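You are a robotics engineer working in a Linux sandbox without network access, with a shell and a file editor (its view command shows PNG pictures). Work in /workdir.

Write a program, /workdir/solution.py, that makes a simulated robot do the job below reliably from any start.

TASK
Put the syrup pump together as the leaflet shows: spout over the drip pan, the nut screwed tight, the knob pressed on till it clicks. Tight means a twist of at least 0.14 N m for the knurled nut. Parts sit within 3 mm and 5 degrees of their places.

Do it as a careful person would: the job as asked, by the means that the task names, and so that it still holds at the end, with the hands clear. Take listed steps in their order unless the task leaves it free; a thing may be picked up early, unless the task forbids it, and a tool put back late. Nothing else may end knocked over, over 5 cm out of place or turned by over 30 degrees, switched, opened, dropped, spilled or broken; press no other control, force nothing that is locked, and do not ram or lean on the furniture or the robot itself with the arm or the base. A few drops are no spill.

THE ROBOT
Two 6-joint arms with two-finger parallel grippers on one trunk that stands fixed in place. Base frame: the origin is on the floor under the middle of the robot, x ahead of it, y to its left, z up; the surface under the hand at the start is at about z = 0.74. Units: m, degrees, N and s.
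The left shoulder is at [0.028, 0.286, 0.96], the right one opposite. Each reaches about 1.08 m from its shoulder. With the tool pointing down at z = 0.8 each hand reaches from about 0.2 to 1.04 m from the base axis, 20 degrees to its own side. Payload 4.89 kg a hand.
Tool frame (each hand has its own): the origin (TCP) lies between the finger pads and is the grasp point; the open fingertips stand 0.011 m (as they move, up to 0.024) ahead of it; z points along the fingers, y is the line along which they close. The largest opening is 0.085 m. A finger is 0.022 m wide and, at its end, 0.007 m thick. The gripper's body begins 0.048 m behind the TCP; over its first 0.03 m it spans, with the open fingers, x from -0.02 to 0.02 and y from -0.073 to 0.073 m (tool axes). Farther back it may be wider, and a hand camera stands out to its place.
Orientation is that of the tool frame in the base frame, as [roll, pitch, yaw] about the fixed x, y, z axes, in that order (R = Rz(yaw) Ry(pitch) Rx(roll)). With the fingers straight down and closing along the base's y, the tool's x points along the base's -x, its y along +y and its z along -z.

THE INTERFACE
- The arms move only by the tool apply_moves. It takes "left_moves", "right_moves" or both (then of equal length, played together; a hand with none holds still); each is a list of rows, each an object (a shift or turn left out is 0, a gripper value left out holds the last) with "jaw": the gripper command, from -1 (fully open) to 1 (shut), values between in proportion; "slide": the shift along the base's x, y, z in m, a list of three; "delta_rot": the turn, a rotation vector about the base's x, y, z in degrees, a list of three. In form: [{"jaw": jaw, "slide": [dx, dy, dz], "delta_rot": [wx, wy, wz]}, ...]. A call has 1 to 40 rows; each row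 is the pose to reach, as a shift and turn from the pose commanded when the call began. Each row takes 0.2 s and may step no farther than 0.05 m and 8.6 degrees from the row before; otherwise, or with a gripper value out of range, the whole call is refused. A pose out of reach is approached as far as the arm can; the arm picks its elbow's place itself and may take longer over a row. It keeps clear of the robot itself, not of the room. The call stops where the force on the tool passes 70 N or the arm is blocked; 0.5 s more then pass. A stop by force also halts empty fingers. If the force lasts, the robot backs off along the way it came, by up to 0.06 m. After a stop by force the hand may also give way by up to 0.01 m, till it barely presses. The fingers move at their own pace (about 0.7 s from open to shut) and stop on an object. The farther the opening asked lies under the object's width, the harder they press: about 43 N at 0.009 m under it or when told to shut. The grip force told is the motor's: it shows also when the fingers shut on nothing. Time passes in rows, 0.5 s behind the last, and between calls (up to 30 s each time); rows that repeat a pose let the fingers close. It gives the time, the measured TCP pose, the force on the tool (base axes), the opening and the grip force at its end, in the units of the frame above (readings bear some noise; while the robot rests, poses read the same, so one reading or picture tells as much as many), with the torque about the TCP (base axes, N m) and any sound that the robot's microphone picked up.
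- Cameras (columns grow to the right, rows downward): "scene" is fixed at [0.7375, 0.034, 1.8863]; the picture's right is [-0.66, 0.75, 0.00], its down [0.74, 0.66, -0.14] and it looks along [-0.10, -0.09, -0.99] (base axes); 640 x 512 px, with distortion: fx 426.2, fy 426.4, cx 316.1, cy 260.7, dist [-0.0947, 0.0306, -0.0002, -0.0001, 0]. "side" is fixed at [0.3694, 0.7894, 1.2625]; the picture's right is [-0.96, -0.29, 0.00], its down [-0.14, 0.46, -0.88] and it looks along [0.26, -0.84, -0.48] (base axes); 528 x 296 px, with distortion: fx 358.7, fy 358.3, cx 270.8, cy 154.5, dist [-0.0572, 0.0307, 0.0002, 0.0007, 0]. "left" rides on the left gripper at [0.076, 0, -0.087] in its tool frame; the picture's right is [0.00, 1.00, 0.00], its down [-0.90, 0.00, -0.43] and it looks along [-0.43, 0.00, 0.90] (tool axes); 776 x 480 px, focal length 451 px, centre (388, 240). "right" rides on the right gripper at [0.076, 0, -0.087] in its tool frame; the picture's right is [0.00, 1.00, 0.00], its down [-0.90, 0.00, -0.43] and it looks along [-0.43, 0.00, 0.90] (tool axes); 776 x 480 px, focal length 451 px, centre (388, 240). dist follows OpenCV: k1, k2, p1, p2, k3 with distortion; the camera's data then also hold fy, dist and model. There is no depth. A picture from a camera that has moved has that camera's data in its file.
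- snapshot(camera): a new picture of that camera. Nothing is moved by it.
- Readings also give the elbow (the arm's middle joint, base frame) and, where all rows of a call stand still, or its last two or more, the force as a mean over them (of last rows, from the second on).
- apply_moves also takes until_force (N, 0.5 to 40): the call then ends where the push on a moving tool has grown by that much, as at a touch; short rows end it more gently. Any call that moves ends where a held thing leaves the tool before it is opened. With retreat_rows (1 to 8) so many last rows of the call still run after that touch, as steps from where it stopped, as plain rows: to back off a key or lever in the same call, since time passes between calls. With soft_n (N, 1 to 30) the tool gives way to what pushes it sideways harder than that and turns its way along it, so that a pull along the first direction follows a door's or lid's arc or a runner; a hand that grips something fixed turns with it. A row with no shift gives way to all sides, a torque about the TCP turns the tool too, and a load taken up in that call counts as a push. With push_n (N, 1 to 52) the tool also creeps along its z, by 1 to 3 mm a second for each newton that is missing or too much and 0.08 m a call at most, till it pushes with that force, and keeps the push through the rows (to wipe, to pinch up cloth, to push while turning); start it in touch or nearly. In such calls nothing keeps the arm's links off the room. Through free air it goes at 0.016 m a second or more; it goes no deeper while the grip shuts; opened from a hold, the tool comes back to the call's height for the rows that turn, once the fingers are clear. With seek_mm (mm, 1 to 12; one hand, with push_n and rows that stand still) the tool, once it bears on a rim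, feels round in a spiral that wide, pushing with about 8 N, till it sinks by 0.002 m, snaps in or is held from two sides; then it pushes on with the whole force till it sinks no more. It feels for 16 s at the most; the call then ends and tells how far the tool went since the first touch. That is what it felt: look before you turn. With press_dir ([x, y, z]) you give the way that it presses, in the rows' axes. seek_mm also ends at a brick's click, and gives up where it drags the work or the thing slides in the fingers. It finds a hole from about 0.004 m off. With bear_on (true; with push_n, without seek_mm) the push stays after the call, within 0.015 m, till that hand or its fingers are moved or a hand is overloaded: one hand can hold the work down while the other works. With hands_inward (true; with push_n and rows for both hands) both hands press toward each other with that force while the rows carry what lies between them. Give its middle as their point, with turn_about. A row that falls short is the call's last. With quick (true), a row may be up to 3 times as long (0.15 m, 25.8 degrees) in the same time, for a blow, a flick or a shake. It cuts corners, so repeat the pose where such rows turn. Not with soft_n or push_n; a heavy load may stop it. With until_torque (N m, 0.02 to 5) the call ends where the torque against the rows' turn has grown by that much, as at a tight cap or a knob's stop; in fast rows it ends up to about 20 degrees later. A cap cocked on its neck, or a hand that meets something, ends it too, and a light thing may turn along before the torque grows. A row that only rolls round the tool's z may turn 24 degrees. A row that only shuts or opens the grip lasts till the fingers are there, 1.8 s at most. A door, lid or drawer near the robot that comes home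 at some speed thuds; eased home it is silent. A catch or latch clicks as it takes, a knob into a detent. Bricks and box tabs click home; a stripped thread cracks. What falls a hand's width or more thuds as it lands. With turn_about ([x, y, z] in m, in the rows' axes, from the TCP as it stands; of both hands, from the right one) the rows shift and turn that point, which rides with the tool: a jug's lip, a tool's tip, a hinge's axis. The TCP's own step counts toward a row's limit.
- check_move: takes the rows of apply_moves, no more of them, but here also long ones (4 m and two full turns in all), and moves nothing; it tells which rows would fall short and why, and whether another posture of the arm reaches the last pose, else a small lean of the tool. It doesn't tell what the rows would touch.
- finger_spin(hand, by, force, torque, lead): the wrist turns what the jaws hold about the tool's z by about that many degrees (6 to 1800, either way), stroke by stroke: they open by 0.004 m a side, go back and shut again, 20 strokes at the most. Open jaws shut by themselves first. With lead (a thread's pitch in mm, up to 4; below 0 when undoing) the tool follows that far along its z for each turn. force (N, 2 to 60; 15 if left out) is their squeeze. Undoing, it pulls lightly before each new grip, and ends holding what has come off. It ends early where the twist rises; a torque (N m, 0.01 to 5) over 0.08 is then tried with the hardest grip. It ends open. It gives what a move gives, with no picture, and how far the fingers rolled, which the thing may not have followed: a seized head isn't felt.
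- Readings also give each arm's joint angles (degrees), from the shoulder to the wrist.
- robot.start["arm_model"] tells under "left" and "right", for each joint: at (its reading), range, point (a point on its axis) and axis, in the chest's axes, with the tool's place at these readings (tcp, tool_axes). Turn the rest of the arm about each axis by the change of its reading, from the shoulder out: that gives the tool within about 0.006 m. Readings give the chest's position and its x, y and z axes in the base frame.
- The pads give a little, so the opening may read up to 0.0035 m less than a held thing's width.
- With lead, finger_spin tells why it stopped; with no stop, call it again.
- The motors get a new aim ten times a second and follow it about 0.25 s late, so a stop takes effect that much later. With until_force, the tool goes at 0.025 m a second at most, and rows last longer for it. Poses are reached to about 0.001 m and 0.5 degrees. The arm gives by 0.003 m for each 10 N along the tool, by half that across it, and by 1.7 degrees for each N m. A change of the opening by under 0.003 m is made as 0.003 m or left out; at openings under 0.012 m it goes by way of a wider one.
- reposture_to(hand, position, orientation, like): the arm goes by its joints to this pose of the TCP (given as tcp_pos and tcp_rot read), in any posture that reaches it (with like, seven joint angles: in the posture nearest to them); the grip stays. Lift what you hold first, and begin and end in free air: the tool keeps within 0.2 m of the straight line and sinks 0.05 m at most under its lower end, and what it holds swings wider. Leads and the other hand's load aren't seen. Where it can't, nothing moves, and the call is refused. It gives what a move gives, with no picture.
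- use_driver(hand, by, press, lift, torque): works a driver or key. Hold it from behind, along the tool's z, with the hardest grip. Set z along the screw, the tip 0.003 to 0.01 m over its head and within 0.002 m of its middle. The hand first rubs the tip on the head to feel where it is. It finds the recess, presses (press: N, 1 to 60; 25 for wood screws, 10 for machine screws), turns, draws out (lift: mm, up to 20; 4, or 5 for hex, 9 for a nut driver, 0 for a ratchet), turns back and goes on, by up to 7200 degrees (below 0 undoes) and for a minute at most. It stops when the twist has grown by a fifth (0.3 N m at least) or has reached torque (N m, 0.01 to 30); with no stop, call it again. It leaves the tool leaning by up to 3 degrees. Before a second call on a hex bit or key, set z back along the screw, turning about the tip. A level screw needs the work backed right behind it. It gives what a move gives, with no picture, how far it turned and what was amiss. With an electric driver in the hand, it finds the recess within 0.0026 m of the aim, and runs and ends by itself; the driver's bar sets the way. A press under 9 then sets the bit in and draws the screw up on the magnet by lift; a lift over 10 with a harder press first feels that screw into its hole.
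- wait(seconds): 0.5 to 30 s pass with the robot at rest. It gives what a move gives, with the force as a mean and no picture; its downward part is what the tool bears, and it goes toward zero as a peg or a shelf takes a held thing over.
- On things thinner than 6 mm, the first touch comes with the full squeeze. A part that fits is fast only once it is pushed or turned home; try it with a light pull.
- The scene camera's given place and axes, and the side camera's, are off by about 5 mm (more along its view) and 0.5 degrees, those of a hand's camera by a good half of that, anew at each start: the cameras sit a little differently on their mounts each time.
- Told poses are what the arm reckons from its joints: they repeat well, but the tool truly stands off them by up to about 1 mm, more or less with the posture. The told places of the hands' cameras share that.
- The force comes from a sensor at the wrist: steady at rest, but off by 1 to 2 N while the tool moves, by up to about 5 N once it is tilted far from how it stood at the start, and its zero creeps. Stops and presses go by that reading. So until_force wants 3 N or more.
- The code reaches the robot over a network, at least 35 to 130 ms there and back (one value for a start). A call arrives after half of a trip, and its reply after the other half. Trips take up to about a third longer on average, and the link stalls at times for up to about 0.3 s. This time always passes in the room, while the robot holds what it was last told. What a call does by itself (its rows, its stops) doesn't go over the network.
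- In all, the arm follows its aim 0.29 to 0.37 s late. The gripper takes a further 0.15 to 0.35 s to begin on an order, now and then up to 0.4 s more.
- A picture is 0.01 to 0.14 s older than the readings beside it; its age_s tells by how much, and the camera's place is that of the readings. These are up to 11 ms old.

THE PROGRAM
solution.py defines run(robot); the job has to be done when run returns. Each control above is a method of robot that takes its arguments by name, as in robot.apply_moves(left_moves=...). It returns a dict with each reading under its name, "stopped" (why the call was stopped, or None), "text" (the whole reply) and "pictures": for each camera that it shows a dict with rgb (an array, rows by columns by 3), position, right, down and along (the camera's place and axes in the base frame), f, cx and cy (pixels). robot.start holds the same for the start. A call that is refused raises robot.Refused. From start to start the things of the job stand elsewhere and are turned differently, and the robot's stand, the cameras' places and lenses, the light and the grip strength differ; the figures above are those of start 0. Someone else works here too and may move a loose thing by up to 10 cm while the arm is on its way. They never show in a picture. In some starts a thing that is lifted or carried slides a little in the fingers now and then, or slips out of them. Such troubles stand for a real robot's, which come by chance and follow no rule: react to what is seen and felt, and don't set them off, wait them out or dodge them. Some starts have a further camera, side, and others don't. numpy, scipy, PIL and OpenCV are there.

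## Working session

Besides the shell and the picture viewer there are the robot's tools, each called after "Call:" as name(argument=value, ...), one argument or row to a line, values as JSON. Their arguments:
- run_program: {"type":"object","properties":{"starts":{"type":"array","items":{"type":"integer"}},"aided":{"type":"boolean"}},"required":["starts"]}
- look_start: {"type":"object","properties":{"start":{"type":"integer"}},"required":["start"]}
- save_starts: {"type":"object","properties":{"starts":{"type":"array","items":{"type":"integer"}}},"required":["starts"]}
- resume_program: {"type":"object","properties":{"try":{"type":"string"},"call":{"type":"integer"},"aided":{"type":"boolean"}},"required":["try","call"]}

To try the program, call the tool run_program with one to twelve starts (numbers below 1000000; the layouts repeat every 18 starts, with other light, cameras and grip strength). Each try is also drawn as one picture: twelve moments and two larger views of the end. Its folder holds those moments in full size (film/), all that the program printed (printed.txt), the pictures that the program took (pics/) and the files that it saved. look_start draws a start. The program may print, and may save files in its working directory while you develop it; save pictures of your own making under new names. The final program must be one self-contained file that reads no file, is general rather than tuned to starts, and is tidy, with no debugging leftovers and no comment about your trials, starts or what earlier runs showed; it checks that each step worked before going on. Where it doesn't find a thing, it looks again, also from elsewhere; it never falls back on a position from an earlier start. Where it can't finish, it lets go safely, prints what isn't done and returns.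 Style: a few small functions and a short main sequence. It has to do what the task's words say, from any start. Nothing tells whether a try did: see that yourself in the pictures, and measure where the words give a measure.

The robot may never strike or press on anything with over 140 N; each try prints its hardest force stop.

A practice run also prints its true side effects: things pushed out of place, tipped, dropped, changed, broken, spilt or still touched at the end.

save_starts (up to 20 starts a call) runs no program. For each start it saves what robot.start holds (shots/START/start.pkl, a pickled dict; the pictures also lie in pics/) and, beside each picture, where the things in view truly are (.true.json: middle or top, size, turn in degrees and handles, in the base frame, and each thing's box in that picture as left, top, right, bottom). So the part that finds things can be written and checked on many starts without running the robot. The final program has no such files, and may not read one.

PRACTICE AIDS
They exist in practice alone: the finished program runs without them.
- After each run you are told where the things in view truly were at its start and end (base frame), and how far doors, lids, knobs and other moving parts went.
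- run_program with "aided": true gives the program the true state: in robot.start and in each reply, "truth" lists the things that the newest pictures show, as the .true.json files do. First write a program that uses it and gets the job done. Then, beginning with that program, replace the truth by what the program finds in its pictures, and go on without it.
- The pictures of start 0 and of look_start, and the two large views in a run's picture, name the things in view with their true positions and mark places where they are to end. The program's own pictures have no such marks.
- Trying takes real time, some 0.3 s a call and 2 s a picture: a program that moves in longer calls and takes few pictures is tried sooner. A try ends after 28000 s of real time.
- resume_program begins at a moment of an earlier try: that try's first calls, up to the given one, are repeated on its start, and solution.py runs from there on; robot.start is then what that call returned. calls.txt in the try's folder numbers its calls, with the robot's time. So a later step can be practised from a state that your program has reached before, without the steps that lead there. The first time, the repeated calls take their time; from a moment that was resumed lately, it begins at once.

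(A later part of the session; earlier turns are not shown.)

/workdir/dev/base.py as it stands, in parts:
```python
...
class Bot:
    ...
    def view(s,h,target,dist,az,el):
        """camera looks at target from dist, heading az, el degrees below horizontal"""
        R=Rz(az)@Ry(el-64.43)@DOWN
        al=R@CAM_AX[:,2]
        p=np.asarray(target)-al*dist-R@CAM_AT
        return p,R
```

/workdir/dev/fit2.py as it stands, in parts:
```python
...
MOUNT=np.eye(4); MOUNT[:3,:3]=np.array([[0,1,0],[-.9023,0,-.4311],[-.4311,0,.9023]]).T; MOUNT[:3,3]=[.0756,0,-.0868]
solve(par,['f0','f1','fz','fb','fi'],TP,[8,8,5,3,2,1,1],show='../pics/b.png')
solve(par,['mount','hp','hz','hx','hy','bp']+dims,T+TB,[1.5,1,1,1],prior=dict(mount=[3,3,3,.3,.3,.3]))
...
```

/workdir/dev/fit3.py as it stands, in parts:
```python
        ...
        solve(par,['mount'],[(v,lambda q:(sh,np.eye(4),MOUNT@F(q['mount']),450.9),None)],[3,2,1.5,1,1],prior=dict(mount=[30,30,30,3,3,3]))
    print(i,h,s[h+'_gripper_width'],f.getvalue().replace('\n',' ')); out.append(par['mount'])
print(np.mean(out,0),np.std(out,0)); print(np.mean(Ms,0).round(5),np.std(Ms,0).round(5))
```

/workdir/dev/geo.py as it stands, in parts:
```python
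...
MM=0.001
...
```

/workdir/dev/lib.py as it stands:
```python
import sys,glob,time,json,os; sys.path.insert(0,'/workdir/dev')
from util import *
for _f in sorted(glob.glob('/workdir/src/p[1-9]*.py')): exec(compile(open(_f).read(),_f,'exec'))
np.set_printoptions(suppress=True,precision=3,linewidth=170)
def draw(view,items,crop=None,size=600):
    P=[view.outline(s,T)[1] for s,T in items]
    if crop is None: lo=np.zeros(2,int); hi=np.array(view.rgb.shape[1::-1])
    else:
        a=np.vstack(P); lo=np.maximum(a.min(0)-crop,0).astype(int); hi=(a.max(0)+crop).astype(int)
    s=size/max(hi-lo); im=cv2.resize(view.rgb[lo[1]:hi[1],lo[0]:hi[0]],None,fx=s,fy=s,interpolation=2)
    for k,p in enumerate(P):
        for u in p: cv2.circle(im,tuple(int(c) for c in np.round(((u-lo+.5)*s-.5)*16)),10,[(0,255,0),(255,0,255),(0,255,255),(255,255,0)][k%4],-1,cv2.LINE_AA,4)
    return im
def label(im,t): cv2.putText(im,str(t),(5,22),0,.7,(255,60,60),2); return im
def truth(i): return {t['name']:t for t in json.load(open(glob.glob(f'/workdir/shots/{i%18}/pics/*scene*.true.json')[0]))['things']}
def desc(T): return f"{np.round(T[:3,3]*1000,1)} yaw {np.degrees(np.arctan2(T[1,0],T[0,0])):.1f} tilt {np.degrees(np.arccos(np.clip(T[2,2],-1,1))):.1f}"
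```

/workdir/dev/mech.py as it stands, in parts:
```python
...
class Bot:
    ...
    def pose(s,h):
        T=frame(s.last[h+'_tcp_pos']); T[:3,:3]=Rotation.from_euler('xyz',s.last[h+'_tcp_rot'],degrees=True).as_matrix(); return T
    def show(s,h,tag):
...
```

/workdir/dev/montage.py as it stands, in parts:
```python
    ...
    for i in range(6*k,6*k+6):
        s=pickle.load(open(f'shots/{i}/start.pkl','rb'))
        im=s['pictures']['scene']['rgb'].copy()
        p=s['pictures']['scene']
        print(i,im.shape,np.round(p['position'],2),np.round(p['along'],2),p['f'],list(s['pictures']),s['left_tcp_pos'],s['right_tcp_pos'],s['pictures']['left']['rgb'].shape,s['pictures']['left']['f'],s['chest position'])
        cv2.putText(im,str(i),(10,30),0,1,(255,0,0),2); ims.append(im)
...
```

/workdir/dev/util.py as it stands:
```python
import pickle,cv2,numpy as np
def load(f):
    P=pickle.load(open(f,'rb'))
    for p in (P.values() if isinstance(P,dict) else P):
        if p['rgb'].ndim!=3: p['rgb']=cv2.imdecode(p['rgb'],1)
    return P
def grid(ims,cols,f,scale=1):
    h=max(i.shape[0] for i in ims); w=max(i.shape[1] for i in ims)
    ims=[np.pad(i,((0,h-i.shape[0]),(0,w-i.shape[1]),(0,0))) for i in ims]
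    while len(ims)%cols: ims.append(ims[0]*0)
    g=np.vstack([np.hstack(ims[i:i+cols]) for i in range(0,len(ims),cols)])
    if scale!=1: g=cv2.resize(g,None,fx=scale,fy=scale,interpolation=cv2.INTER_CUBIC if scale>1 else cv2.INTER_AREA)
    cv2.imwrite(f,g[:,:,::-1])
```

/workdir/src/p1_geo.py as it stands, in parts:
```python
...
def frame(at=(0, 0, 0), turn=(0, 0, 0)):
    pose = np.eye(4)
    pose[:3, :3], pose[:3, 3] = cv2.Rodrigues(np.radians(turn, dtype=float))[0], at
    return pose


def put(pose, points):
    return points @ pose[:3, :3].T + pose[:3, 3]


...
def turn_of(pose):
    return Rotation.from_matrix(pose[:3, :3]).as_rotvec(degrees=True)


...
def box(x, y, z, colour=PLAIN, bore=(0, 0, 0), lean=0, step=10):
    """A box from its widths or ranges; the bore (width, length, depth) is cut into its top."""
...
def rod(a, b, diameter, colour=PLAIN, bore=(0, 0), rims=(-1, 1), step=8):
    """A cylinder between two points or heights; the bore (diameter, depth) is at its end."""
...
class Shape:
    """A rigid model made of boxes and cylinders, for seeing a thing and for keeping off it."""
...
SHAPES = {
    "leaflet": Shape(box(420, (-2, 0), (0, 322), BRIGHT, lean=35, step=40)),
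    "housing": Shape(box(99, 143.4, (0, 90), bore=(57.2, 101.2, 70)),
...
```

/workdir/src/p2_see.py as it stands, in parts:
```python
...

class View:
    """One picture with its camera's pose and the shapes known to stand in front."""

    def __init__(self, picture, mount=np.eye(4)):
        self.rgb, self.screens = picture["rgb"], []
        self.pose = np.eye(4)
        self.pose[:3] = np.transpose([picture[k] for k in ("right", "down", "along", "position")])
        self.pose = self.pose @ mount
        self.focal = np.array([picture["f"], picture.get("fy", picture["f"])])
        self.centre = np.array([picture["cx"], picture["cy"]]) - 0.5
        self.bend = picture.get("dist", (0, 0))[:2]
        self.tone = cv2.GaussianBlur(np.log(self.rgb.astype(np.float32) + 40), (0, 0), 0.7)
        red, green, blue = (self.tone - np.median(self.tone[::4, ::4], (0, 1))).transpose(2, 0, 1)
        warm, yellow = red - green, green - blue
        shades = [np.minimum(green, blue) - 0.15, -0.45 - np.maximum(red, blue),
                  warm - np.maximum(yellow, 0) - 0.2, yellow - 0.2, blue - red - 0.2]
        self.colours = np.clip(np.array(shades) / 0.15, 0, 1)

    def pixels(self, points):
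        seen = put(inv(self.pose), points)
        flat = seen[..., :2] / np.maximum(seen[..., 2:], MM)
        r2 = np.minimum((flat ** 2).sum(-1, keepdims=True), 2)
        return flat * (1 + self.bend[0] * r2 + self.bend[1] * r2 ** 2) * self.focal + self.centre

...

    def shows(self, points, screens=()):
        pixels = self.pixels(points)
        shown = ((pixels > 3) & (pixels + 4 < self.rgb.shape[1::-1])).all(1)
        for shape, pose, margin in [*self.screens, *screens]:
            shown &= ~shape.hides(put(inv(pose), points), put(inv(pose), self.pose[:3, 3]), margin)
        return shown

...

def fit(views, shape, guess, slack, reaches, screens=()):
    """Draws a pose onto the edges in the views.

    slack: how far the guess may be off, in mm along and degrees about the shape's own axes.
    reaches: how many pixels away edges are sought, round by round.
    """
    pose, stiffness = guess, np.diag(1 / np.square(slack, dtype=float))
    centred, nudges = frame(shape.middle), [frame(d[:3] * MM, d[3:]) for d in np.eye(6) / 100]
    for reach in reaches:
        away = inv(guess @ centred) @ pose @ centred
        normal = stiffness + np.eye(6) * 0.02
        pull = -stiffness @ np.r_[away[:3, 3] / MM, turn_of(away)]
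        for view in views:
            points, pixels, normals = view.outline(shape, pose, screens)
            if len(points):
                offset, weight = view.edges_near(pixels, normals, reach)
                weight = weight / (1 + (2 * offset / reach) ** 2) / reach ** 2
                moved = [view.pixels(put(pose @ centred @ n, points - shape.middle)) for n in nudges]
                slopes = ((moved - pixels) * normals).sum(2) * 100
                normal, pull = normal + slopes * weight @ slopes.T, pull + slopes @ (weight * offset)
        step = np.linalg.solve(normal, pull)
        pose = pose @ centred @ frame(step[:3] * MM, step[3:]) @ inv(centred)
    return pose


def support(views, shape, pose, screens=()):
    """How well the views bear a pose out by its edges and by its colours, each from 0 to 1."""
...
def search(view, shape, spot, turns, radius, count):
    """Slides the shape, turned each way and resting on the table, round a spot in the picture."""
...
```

View /workdir/pics/a.png

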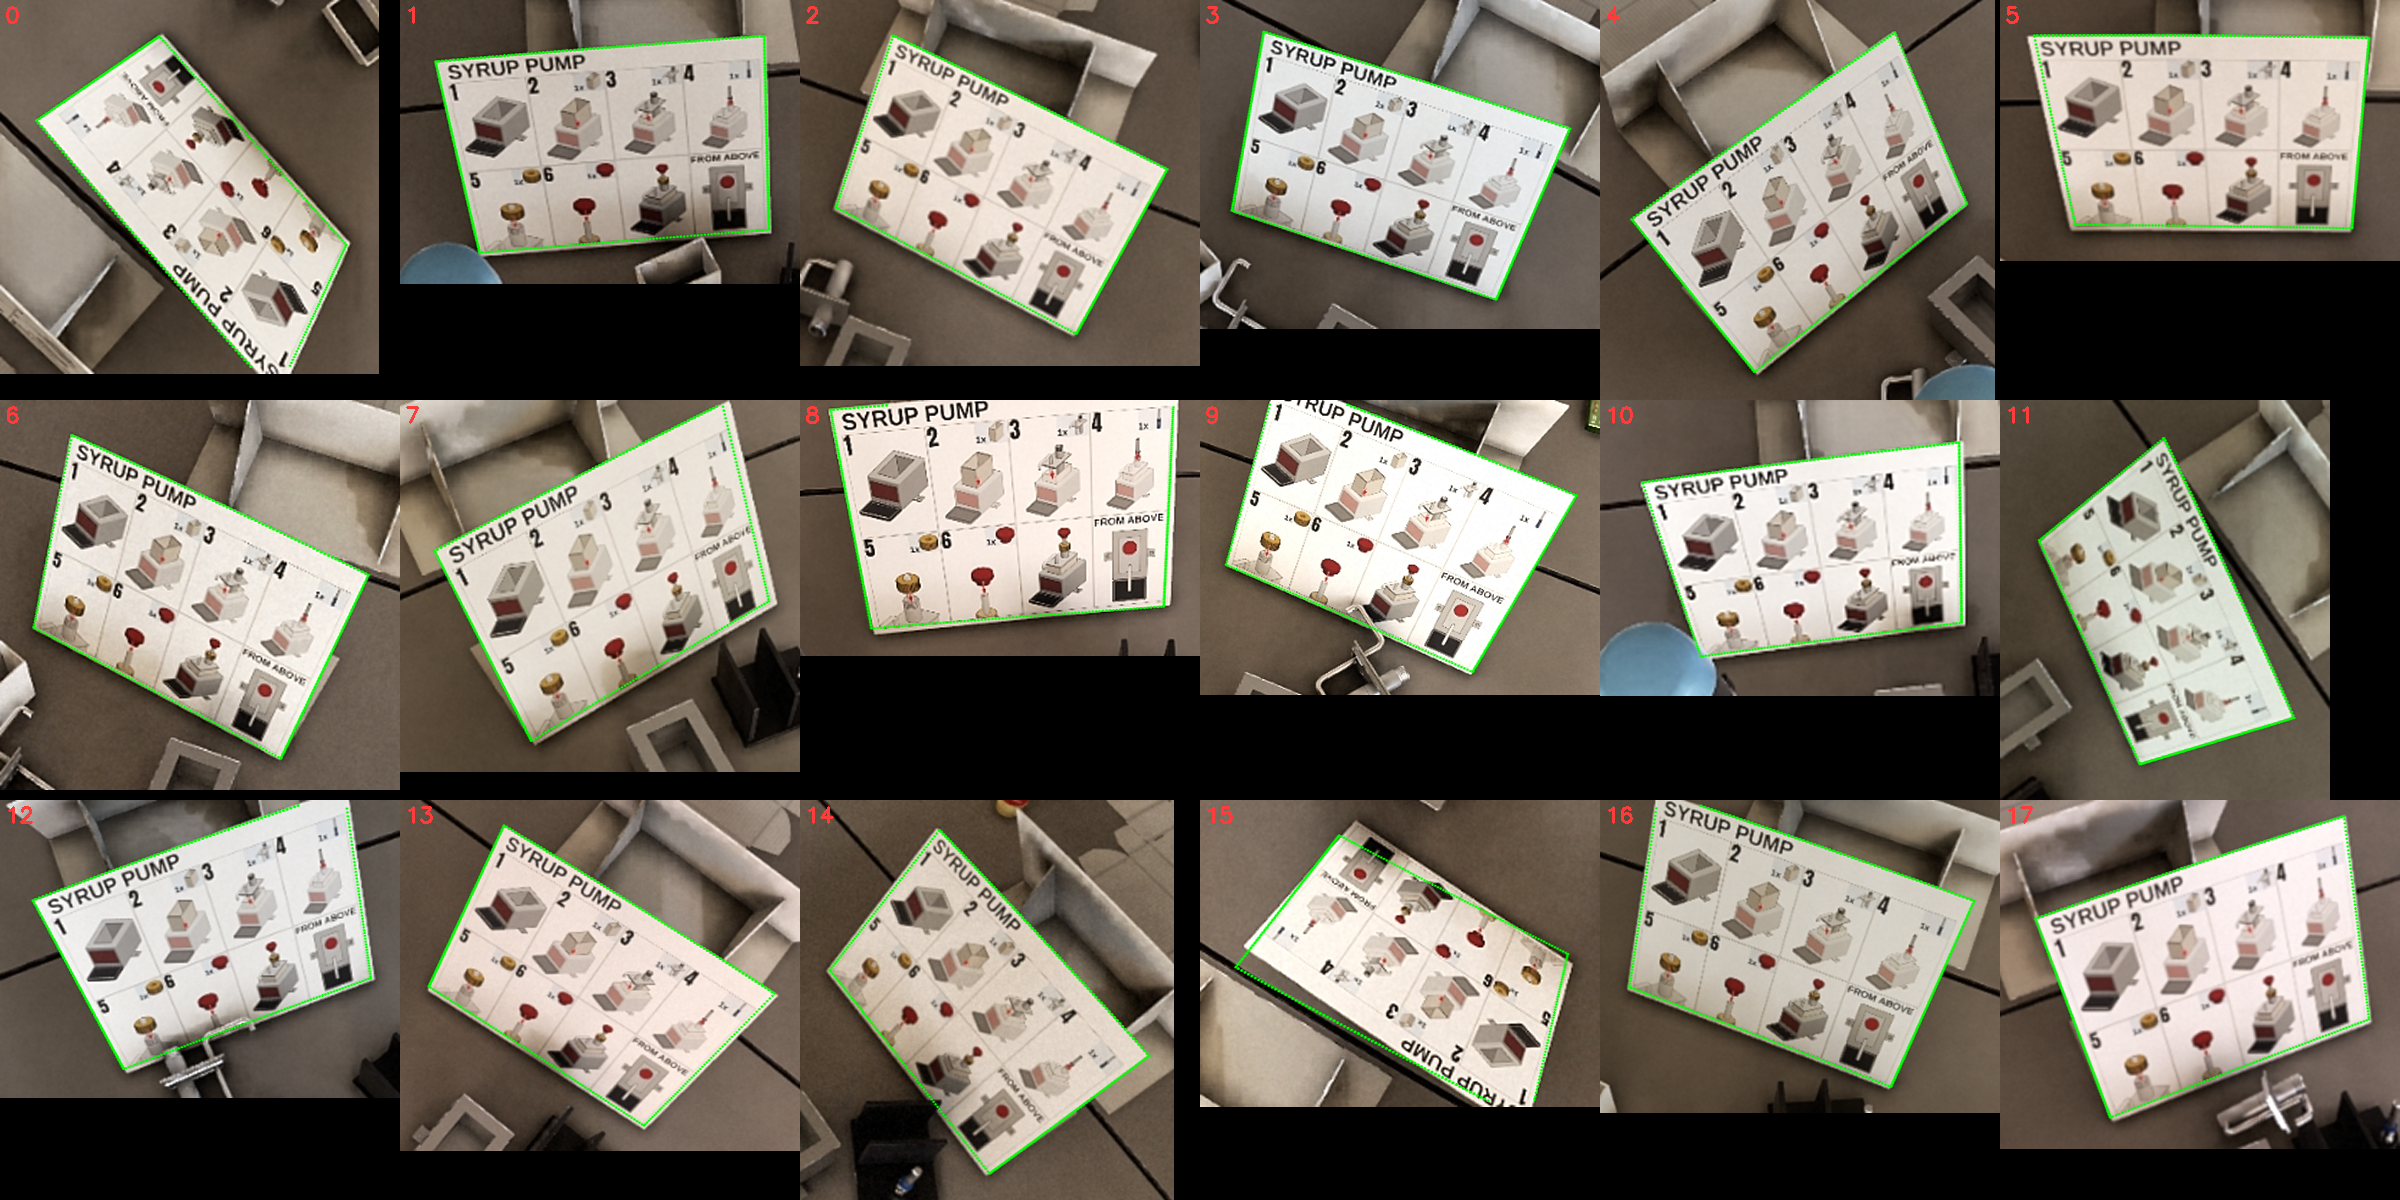

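```bash
cd /workdir && sed -i 's/box(420, (-2, 0), (0, 322), BRIGHT, lean=35, step=40)/box(420, (-1, 0), (0, 305), BRIGHT, lean=30, step=40)/' src/p1_geo.py && cat > /tmp/t2.py <<'E'
exec(open('/workdir/dev/lib.py').read())
def tool_of(r,h):
    T=np.eye(4);T[:3,:3]=Rotation.from_euler('xyz',r[h+'_tcp_rot'],degrees=True).as_matrix();T[:3,3]=r[h+'_tcp_pos'];return T
P=load('dev/views1.pkl'); ims=[]
for k in ['grip_a0','grip_a1','grip_a2','grip_b0','grip_b1','grip_b2']:
    p=P[k]; v=View(p); o='left' if p['hand']=='right' else 'right'; T=tool_of(p['read'],o); w=p['read'][o+'_gripper_width']*1000
    print(k,w,put(inv(T),v.pose[:3,3]))
    h=w/2; tip=11+np.sqrt(57.15**2-(h-5.4)**2)-43.4
    S=[rod(-170,-75,78),rod(-290,-170,90),box((50,100),42,(-120,-78))]
    for s in(1,-1): S+=[box(22,(s*h,s*(h+7.5)),(tip-38,tip)),box(22,(s*h,s*(h+14)),(tip-38,tip-7)),box(39,(s*(h+2),s*(h+30)),(tip-65,tip-38)),box(39,(0,s*73),(-100,-48))]
    ims.append(draw(v,[(Shape(*S),T)],30,650))
grid(ims,3,'pics/a.png')
E
python3 /tmp/t2.py
```

```text
grip_a0 85.1 [ 0.001  0.354 -0.133]
grip_a1 42.9 [-0.001  0.354 -0.134]
grip_a2 12.8 [-0.002  0.353 -0.135]
grip_b0 85.1 [-0.354  0.    -0.131]
grip_b1 42.9 [-0.354  0.003 -0.133]
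grip_b2 12.8 [-0.354  0.002 -0.133]
```

View /workdir/pics/a.png

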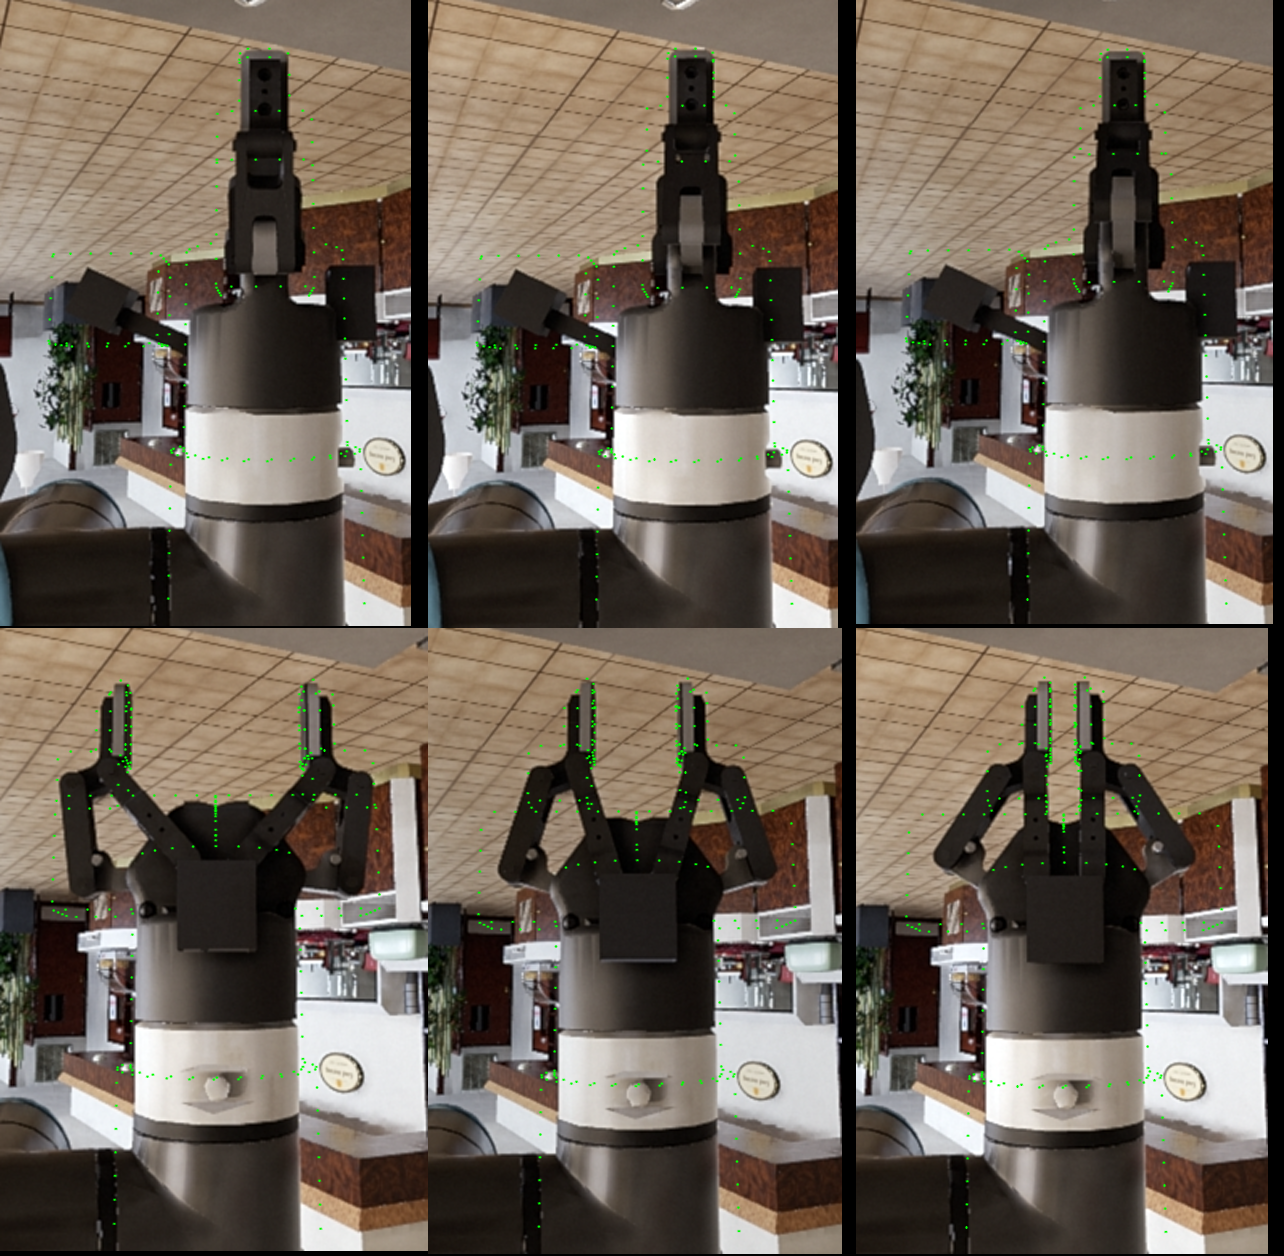

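```bash
cd /workdir && python3 - <<'E'
s=open('src/p2_see.py').read()
s=s.replace('''        red, green, blue = (self.tone - np.median(self.tone[::4, ::4], (0, 1))).transpose(2, 0, 1)
''','''        middle = WORKTOP[(norm(WORKTOP - WORKTOP.mean(0), axis=1) < 0.5) & self.shows(WORKTOP)]
        samples = np.vstack([self.sample(self.tone, middle), *self.tone[::60, ::60]])
        self.tint = self.tone - np.median(samples, axis=0)
        red, green, blue = self.tint.transpose(2, 0, 1)
''')
s=s.replace('''    def shows(self''','''    def sample(self, image, points):
        columns, rows = self.pixels(points).round().astype(int).T
        return image[rows.clip(0, image.shape[0] - 1), columns.clip(0, image.shape[1] - 1)]

    def table(self):
        """The part of the picture that the table takes up, with all that stands on it."""
        red, green, blue = cv2.blur(self.tint, (5, 5)).transpose(2, 0, 1)
        bare = np.uint8((abs(green) < 0.25) & (abs(red - blue) < 0.07))
        bare = cv2.morphologyEx(bare, cv2.MORPH_OPEN, np.ones((9, 9)))
        _, labels, sizes, _ = cv2.connectedComponentsWithStats(bare)
        hull = cv2.convexHull(cv2.findNonZero(np.uint8(labels == np.argmax([0, *sizes[1:, 4]]))))
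        return cv2.fillConvexPoly(0 * bare, hull, 1)

    def shows(self''')
s=s.replace('''class View:''','''WORKTOP = np.array([(x, y, TABLE) for x in np.arange(0.22, 1.15, 0.01)
                    for y in np.arange(-0.78, 0.78, 0.01)])


class View:''')
s+='''

def turns(headings, tilts=(0,), spins=(0,)):
    return [frame(turn=Z * heading) @ frame(turn=Y * tilt) @ frame(turn=Z * spin)
            for heading, tilt, spin in product(headings, tilts, spins) if tilt % 180 or not spin]


Look = namedtuple("Look", "colour turns")
LOOKS = {
    "leaflet": Look(BRIGHT, turns(range(54, 127, 3))),
    "housing": Look(BLACK, turns(range(45, 136, 5))),
    "stand": Look(BLACK, turns(range(0, 360, 6))),
    "jar": Look(BRIGHT, turns(range(0, 360, 8), (0, 90, 180), (0, 90))),
    "body": Look(BRIGHT, turns(range(0, 360, 10), [79], (0, 180))),
    "plunger": Look(BLUE, turns(range(0, 360, 10), (0, 9, 93))),
    "nut": Look(GOLD, turns(range(0, 360, 20), (0, 90, 180))),
    "knob": Look(RED, turns(range(0, 360, 20), (0, 58, 180))),
}


def spots(view, name, things):
    """The places on the table that have most of a thing's colour, other things left aside."""
    shape, level = SHAPES[name], WORKTOP + Z * max(SHAPES[name].middle[2], 0.02)
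    colour = view.colours[LOOKS[name].colour] * view.table()
    for other, pose in things.items():
        if other in ("leaflet", "housing") or LOOKS[other].colour == LOOKS[name].colour:
            hull = cv2.convexHull(np.int32(view.pixels(put(pose, SHAPES[other].skin))))
            cv2.polylines(cv2.fillConvexPoly(colour, hull, 0), [hull], True, 0, 5)
    size = shape.radius * view.focal[0] / (view.pose[2, 3] - TABLE)
    amount = view.sample(cv2.GaussianBlur(colour, (0, 0), size / 4), level) * view.shows(level)
    found = []
    while len(found) < 4 and amount.max() > 0.002:
        found.append(level[amount.argmax()])
        amount[norm(level - found[-1], axis=1) < min(shape.radius, 0.1) + 0.02] = 0
    return found


def candidates(view, name, things):
    """Rough poses of a thing in a wide view, the likeliest first."""
    shape, found = SHAPES[name], []
    for spot in spots(view, name, things):
        for radius in (min(shape.radius, 0.12) + 0.02, 0.02):
            _, pose = search(view, shape, spot, LOOKS[name].turns, radius, 1)[0]
            spot = put(pose, shape.middle)
        pose = fit([view], shape, pose, (10, 10, 0.1, 0.1, 0.1, 5), (3, 2, 1.5, 1))
        found.append((np.dot(support([view], shape, pose), (1, 0.3)), pose))
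    return sorted(found, key=lambda f: -f[0])
'''
s=s.replace('''    slack: how far the guess may be off, in mm along and degrees about the shape's own axes.''','''    slack: how far the guess may be off, in mm along and degrees about the given axes.''')
s=s.replace('reaches, screens=()):','reaches, screens=(), axes=np.eye(4)):')
s=s.replace('''    centred, nudges = frame(shape.middle), [frame(d[:3] * MM, d[3:]) for d in np.eye(6) / 100]
''','''    centred = frame(shape.middle, turn_of(inv(guess) @ axes))
    nudges = [centred @ frame(d[:3] * MM, d[3:]) @ inv(centred) for d in np.eye(6) / 100]
''')
s=s.replace("[view.pixels(put(pose @ centred @ n, points - shape.middle)) for n in nudges]","[view.pixels(put(pose @ nudge, points)) for nudge in nudges]")
open('src/p2_see.py','w').write(s)
E
cat >> dev/lib.py <<'E'
NAMES={'jar':'syrup jar','body':'pump body','plunger':'plunger','nut':'knurled nut','knob':'pump knob','stand':'pump stand'}
E
cat > /tmp/t3.py <<'E'
exec(open('/workdir/dev/lib.py').read())
ims=[]
for i in range(18):
    v=View(pickle.load(open(f'shots/{i}/start.pkl','rb'))['pictures']['scene']); th={}; tr=truth(i); out=[]; t=time.time()
    for n in SHAPES:
        c=candidates(v,n,th)
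        if not c: out.append(f'{n} NONE'); continue
        th[n]=c[0][1]; e=''
        if NAMES.get(n) in tr: e='e%d'%(1000*norm((put(th[n],SHAPES[n].middle)-tr[NAMES[n]]['centre'])[:2]))
        out.append(f"{n} {'/'.join('%.2f'%x[0] for x in c[:2])} {e}")
    print(i,' | '.join(out),round(time.time()-t,1))
    v.rgb=(v.rgb*(0.5+0.5*v.table()[...,None])).astype(np.uint8)
    ims.append(label(draw(v,[(SHAPES[n],T) for n,T in th.items()],None,640),i))
grid(ims[:9],3,'pics/a.png');grid(ims[9:],3,'pics/b.png')
E
python3 /tmp/t3.py
```

```text
0 leaflet 1.12/1.12  | housing 1.10/1.10  | stand 0.94/0.59 e9 | jar 0.61/0.56 e363 | body 0.93/0.57 e7 | plunger 0.88/0.85 e597 | nut 1.00/1.00 e8 | knob 0.90 e7 8.9
1 leaflet 1.10/1.10  | housing 0.94/0.57  | stand 0.90/0.90 e13 | jar 0.82/0.66 e316 | body 0.60/0.59 e323 | plunger 0.71/0.70 e529 | nut 0.92/0.90 e15 | knob 0.99 e14 8.1
2 leaflet 1.10/1.10  | housing 0.85/0.84  | stand 0.86/0.72 e3 | jar 0.78/0.77 e450 | body 0.52/0.51 e208 | plunger 0.79/0.75 e721 | nut 0.90/0.90 e1 | knob 0.99 e6 8.2
3 leaflet 0.91/0.82  | housing 0.92/0.90  | stand 0.87/0.87 e16 | jar 0.75/0.75 e539 | body 0.62/0.49 e843 | plunger 0.91/0.78 e11 | nut NONE | knob 1.00 e10 7.0
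4 leaflet 0.64/0.64  | housing 0.69/0.66  | stand 0.78/0.74 e7 | jar 0.70/0.68 e828 | body 0.77/0.73 e811 | plunger 0.80/0.79 e8 | nut NONE | knob 0.94/0.91 e12 7.4
5 leaflet 1.00/0.92  | housing 1.07/1.00  | stand 0.90/0.53  | jar 1.01/0.78 e14 | body 0.90/0.52 e8 | plunger 0.75/0.71 e567 | nut 0.57 e44 | knob 0.97/0.96 e6 8.2
6 leaflet 1.00/1.00  | housing 0.88/0.61  | stand 0.88/0.56 e6 | jar 1.05/0.69 e6 | body 0.52/0.48 e366 | plunger 0.81/0.74 e259 | nut 0.95/0.95 e4 | knob 0.98 e9 7.7
7 leaflet 1.03/1.02  | housing 0.86/0.85  | stand 0.81/0.61 e19 | jar 0.79/0.65 e463 | body 0.55/0.50 e536 | plunger 0.66/0.61 e693 | nut 0.80/0.79 e17 | knob 0.97/0.97 e22 8.6
8 leaflet 0.81/0.77  | housing 0.77/0.58  | stand 0.79/0.51 e7 | jar 0.70/0.68 e7 | body 0.41/0.39 e751 | plunger 0.64/0.56 e410 | nut 0.99/0.97 e4 | knob 0.86/0.82 e9 8.3
9 leaflet 0.93/0.71  | housing 0.91/0.91  | stand 0.82/0.81 e17 | jar 1.02/0.74 e18 | body 0.46/0.39 e734 | plunger 0.92/0.69 e24 | nut 0.91/0.89 e18 | knob 1.02 e14 7.4
10 leaflet 1.06/1.05  | housing 0.96/0.63  | stand 0.91/0.63 e19 | jar 0.69/0.64 e453 | body 0.83/0.58 e642 | plunger 0.72/0.71 e647 | nut 0.98/0.97 e15 | knob 0.93/0.92 e13 9.7
11 leaflet 0.99/0.81  | housing 1.00/0.65  | stand 0.87/0.55 e5 | jar 1.08/0.86 e7 | body 0.60/0.57 e347 | plunger 0.87/0.86 e371 | nut 0.89/0.88 e4 | knob 0.85 e5 9.3
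12 leaflet 1.09/1.09  | housing 1.10/1.10  | stand 0.94/0.49 e11 | jar 1.03/0.71 e10 | body 0.84/0.50 e10 | plunger 0.80/0.68 e10 | nut 1.01/1.00 e9 | knob 0.98 e14 8.7
13 leaflet 1.05/1.05  | housing 0.86/0.67  | stand 0.85/0.83 e1 | jar 0.75/0.63 e150 | body 0.49/0.44 e563 | plunger 0.68/0.67 e726 | nut 0.94/0.93 e6 | knob 0.99 e4 8.3
14 leaflet 1.03/0.82  | housing 0.85/0.64  | stand 0.82/0.81  | jar 1.09/1.09 e18 | body 0.48/0.46 e239 | plunger 0.73/0.68 e333 | nut 0.90/0.90 e18 | knob 1.04 e12 8.0
15 leaflet 1.06/1.05  | housing 1.02/0.62  | stand 0.87/0.58 e16 | jar 1.07/0.65 e8 | body 0.59/0.53 e559 | plunger 0.93/0.76 e487 | nut 0.95/0.93 e9 | knob 0.89/0.89 e14 9.3
16 leaflet 0.99/0.99  | housing 0.93/0.92  | stand 0.84/0.45 e3 | jar 1.03/0.62 e6 | body 0.40/0.40 e784 | plunger 0.60/0.59 e410 | nut 0.93/0.93 e5 | knob 0.96/0.95 e6 8.8
17 leaflet 1.10/1.10  | housing 0.93/0.91  | stand 0.84/0.62 e15 | jar 1.01/0.60 e10 | body 0.52/0.47 e508 | plunger 0.62/0.61 e843 | nut 0.90/0.84 e12 | knob 0.93/0.93 e14 8.7
```

View /workdir/pics/b.png

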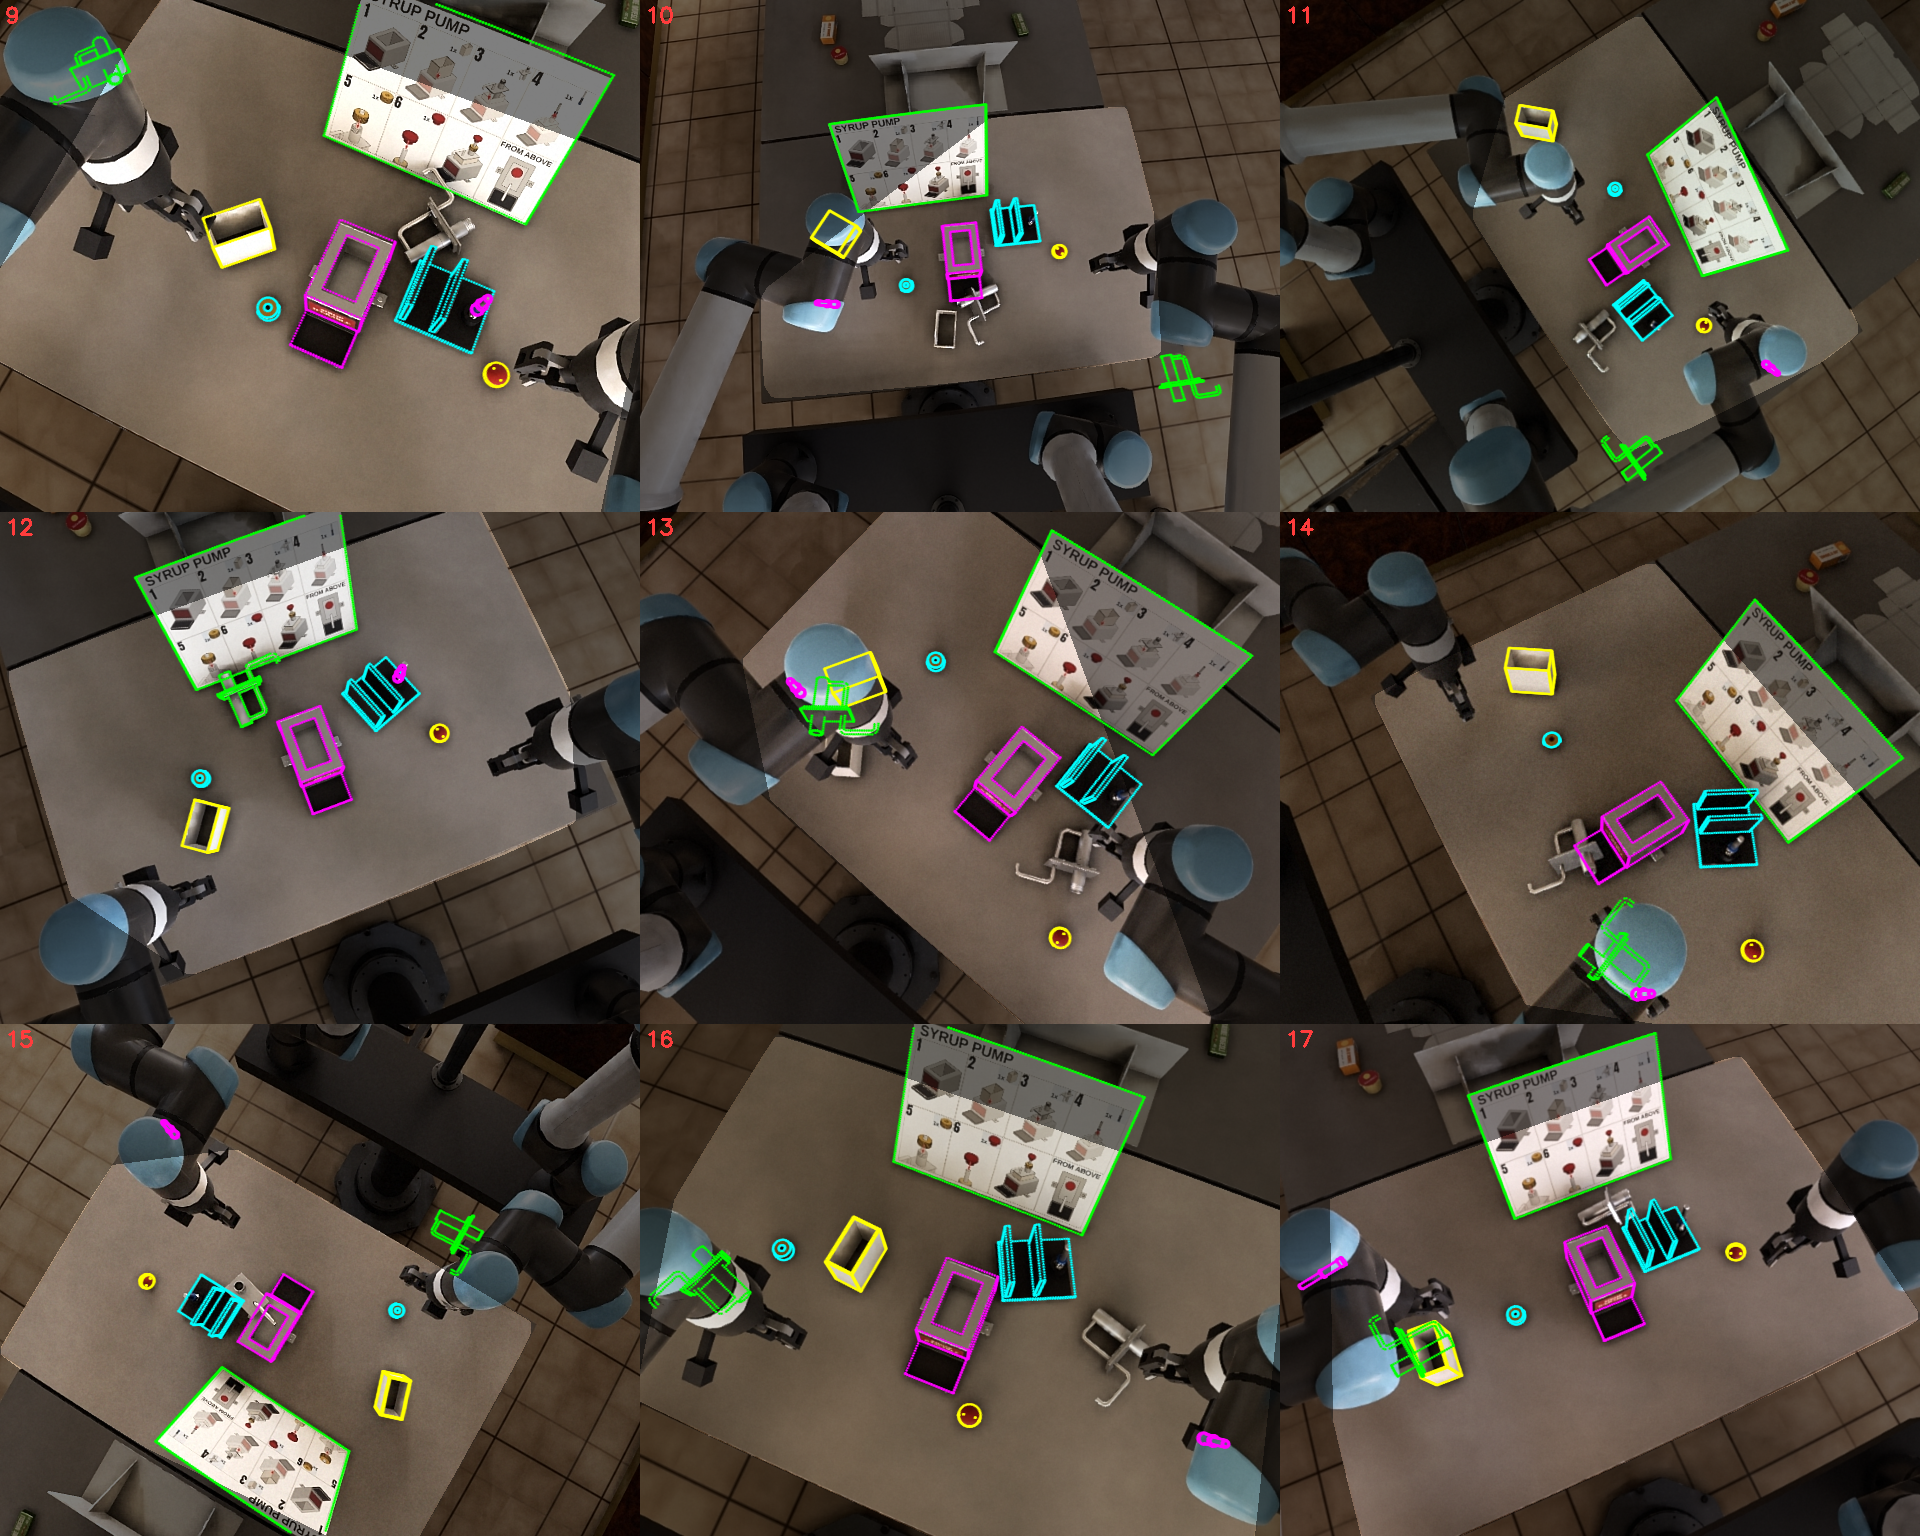

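```bash
cd /workdir && cat runs/009_start0/printed.txt | cut -c1-330 | head -30; cat runs/009_start0/calls.txt | tail -22 | cut -c1-250; cat runs/010_start0/printed.txt | cut -c1-420 | head -30; ls runs/010_start0 runs/010_start0/pics; cat runs/010_start0/pics/*left.json | head -30
```

```text
push [0.6402, -0.0203, 1.0244] [0.6, -0.1, -0.1] [0.01, 0.08, 0.01] [0.64, -0.02, 0.963] [0.515, 0.292, 0.749]  []
push [0.6404, -0.0202, 1.0218] [0.9, -0.2, -0.7] [0.03, 0.14, 0.02] [0.64, -0.02, 0.961] [0.515, 0.292, 0.749]  []
push [0.6404, -0.0202, 1.0213] [0.7, -0.3, 3.2] [0.0, 0.15, 0.02] [0.64, -0.02, 0.96] [0.515, 0.292, 0.749]  []
push [0.6404, -0.0201, 1.021] [0.8, -0.1, 3.4] [0.0, 0.16, 0.01] [0.64, -0.02, 0.96] [0.515, 0.292, 0.749]  []
push [0.6405, -0.02, 1.0204] [0.4, -0.2, 4.6] [0.02, 0.11, 0.01] [0.64, -0.02, 0.959] [0.515, 0.292, 0.749]  []
push [0.6405, -0.02, 1.02] [0.6, -0.2, 5.3] [0.01, 0.14, 0.0] [0.64, -0.02, 0.959] [0.515, 0.292, 0.749]  []
push [0.6404, -0.0198, 1.0193] [0.4, -0.6, 6.5] [0.06, 0.09, 0.01] [0.64, -0.02, 0.958] [0.515, 0.292, 0.749]  []
push [0.6404, -0.0198, 1.0183] [0.4, 0.0, 8.3] [-0.03, 0.13, 0.03] [0.64, -0.02, 0.957] [0.515, 0.292, 0.749]  []
push [0.6404, -0.0198, 1.0172] [0.3, -0.3, 9.9] [-0.02, 0.13, 0.01] [0.64, -0.02, 0.956] [0.515, 0.292, 0.749]  []
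push [0.6404, -0.0196, 1.0162] [0.2, -0.9, 11.7] [0.03, 0.15, 0.01] [0.64, -0.02, 0.955] [0.515, 0.292, 0.749]  []
push [0.6405, -0.0197, 1.0129] [-0.2, -0.8, 12.2] [0.0, 0.19, 0.0] [0.641, -0.02, 0.952] [0.515, 0.292, 0.749]  []
push [0.6408, -0.0195, 1.0091] [-0.6, -0.8, 12.2] [-0.04, 0.21, 0.02] [0.641, -0.02, 0.948] [0.515, 0.292, 0.749]  []
push [0.6406, -0.0196, 1.0005] [-0.8, -0.7, 12.1] [-0.05, 0.17, 0.02] [0.641, -0.02, 0.939] [0.515, 0.292, 0.749]  []
push [0.6406, -0.02, 0.9928] [0.5, 0.1, 12.3] [0.07, 0.16, 0.02] [0.641, -0.02, 0.932] [0.515, 0.292, 0.749]  []
push [0.6405, -0.0199, 0.9846] [0.9, 0.0, 11.3] [0.05, 0.12, 0.01] [0.641, -0.02, 0.923] [0.515, 0.292, 0.749]  []
push [0.6406, -0.0198, 0.9804] [1.1, 0.3, 11.8] [-0.01, 0.16, 0.0] [0.641, -0.02, 0.919] [0.515, 0.292, 0.749]  []
push [0.641, -0.0195, 0.9764] [-0.2, -0.8, 12.1] [0.02, 0.19, 0.01] [0.641, -0.02, 0.915] [0.515, 0.292, 0.749]  []
push [0.6409, -0.0196, 0.972] [-0.4, -0.5, 12.2] [0.01, 0.17, 0.01] [0.641, -0.02, 0.911] [0.515, 0.292, 0.749]  []
push [0.6407, -0.0195, 0.9699] [0.4, 0.0, 11.6] [0.01, 0.1, 0.01] [0.641, -0.02, 0.909] [0.515, 0.292, 0.749]  []
push [0.641, -0.0194, 0.968] [0.3, -0.7, 12.0] [0.0, 0.23, 0.01] [0.641, -0.02, 0.907] [0.515, 0.292, 0.749]  []
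push [0.6407, -0.0197, 0.9661] [1.1, -0.2, 12.0] [0.09, 0.14, 0.02] [0.641, -0.02, 0.905] [0.515, 0.292, 0.749]  []
push [0.6408, -0.0195, 0.964] [-0.1, -0.9, 12.0] [0.07, 0.1, 0.02] [0.641, -0.02, 0.903] [0.515, 0.292, 0.749]  []
push [0.6405, -0.0198, 0.9624] [0.4, 0.0, 12.3] [0.02, 0.1, 0.02] [0.641, -0.02, 0.901] [0.515, 0.292, 0.749]  []
push [0.641, -0.0196, 0.9606] [-0.1, -0.6, 12.1] [-0.01, 0.2, 0.02] [0.641, -0.02, 0.899] [0.515, 0.292, 0.749]  []
push [0.6407, -0.0199, 0.9592] [0.1, -0.3, 12.0] [-0.05, 0.24, 0.02] [0.641, -0.02, 0.898] [0.515, 0.292, 0.749]  []
push [0.6407, -0.0199, 0.9589] [-0.4, -0.1, 17.3] [-0.08, 0.24, 0.02] [0.641, -0.02, 0.898] [0.515, 0.292, 0.749]  []
([0.641, -0.02, 0.898], -158.0, 0)
q [-22.  -8. 111. 103.  90. -22.]
q [ -1.  14. 126. 141.  90.  -1.]
q [27. 32. 62. 94. 90. 27.]
118 229.6 s apply_moves
119 230.5 s apply_moves
120 231.4 s apply_moves
121 232.3 s apply_moves
122 233.4 s wait
123 233.5 s snapshot
124 235.6 s apply_moves
125 237.2 s apply_moves
126 238.3 s apply_moves
127 239.4 s apply_moves
128 240.5 s apply_moves
129 241.8 s apply_moves
130 242.9 s apply_moves
131 244.4 s apply_moves
132 245.9 s apply_moves
133 247.5 s apply_moves
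134 248.6 s apply_moves
135 249.7 s apply_moves
136 250.7 s apply_moves
137 251.6 s apply_moves
138 252.5 s apply_moves
139 253.4 s apply_moves
turn [0.6397, -0.0197, 0.9276] 135.0 [-0.5, 0.6, 3.7] [-0.02, 0.07, 0.01] ([0.64, -0.02, 0.91], 118.0, 0) -90.0  []
turn [0.6395, -0.0198, 0.9272] 89.9 [-0.8, 0.7, 4.1] [-0.02, 0.04, 0.03] ([0.64, -0.02, 0.91], 73.0, 0) -90.0  []
turn [0.6393, -0.0197, 0.9266] 45.1 [-0.8, 1.1, 4.1] [-0.09, 0.04, 0.04] ([0.64, -0.02, 0.91], 28.0, 0) -90.0  []
turn [0.6396, -0.0196, 0.9263] 0.0 [-0.5, 1.4, 4.3] [0.02, -0.01, 0.03] ([0.64, -0.02, 0.909], -17.0, 0) -90.0  []
spin [0.6396, -0.02, 0.9252] -0.1 [0.4, 0.3, -0.6] [-0.04, 0.04, -0.02] ([0.639, -0.02, 0.908], 163.0, 0) -91.0  ['fingers rolled: 180.0', 'strokes: 2']
 | clock: 280.7 | tcp_pos: [0.6396, -0.02, 0.9252] | tcp_rot: [-179.9, -0.1, -0.1] | ft_force: [0.4, 0.3, -0.6] | mean force: [0.17, -0.05, -0.65] | moment: [-0.04, 0.04, -0.02] | gripper_width: 0.0552 | finger_force: 0.1 | fingers rolled: 180.0 | strokes: 2 | stopped None
spin [0.639, -0.0196, 0.9237] -0.1 [0.5, -0.2, -0.7] [0.02, 0.05, -0.01] ([0.64, -0.02, 0.906], -17.0, 0) -91.0  ['fingers rolled: 180.0', 'strokes: 2']
 | clock: 298.8 | tcp_pos: [0.639, -0.0196, 0.9237] | tcp_rot: [-179.7, -0.1, -0.1] | ft_force: [0.5, -0.2, -0.7] | mean force: [0.44, 0.03, -0.72] | moment: [0.02, 0.05, -0.01] | gripper_width: 0.0552 | finger_force: 0.0 | fingers rolled: 180.0 | strokes: 2 | stopped None
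spin [0.6396, -0.02, 0.9224] 0.0 [0.0, 0.2, 0.1] [-0.04, -0.02, -0.01] ([0.639, -0.02, 0.905], 163.0, 0) -91.0  ['fingers rolled: 180.0', 'strokes: 2']
 | clock: 316.9 | tcp_pos: [0.6396, -0.02, 0.9224] | tcp_rot: [-179.8, -0.1, 0.0] | ft_force: [0.0, 0.2, 0.1] | mean force: [-0.05, 0.32, -0.32] | moment: [-0.04, -0.02, -0.01] | gripper_width: 0.0552 | finger_force: 0.0 | fingers rolled: 180.0 | strokes: 2 | stopped None
spin [0.6399, -0.0201, 0.9212] 0.0 [-0.2, 0.1, -0.4] [-0.02, -0.03, -0.01] ([0.64, -0.02, 0.903], -16.0, 0) -91.0  ['fingers rolled: 180.0', 'strokes: 2']
 | clock: 335.3 | tcp_pos: [0.6399, -0.0201, 0.9212] | tcp_rot: [180.0, -0.1, 0.0] | ft_force: [-0.2, 0.1, -0.4] | mean force: [-0.14, 0.17, -0.31] | moment: [-0.02, -0.03, -0.01] | gripper_width: 0.0552 | finger_force: 0.1 | fingers rolled: 180.0 | strokes: 2 | stopped None
spin [0.6404, -0.0205, 0.9196] 0.2 [-0.3, 0.8, -0.3] [-0.14, -0.05, -0.03] ([0.64, -0.021, 0.902], 164.0, 0) -92.0  ['fingers rolled: 180.0', 'strokes: 2']
 | clock: 353.4 | tcp_pos: [0.6404, -0.0205, 0.9196] | tcp_rot: [179.9, 0.0, 0.2] | ft_force: [-0.3, 0.8, -0.3] | mean force: [-0.19, 0.55, -0.25] | moment: [-0.14, -0.05, -0.03] | gripper_width: 0.0552 | finger_force: 0.2 | fingers rolled: 180.0 | strokes: 2 | stopped None
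spin [0.6403, -0.0207, 0.9192] 167.4 [0.2, 0.7, -0.9] [-0.12, 0.0, -0.02] ([0.639, -0.021, 0.902], 154.0, 0) -90.0 the twist at the wrist rose to the torque asked for ['fingers rolled: 8.0', 'strokes: 2', 'stopped: the twist at the wrist rose to the torque asked for']
 | clock: 375.9 | tcp_pos: [0.6403, -0.0207, 0.9192] | tcp_rot: [179.9, 0.4, 167.4] | ft_force: [0.2, 0.7, -0.9] | mean force: [0.22, 0.72, -0.72] | moment: [-0.12, 0.0, -0.02] | gripper_width: 0.0552 | finger_force: 0.0 | fingers rolled: 8.0 | strokes: 2 | stopped: the twist at the wrist rose to the torque asked for | stopped the twist at the wrist rose to the torque asked for
runs/010_start0:
calls.txt
film
film.png
pics
printed.txt
solution.py
views.pkl

runs/010_start0/pics:
191_left.json
191_left.png
{"position": [0.5662, -0.0044, 1.1056], "right": [0.217, 0.9762, 0.0033], "down": [0.8776, -0.1965, 0.4375], "along": [0.4277, -0.0921, -0.8992], "f": 450.9, "cx": 388.0, "cy": 240.0, "age_s": 0.095}
```

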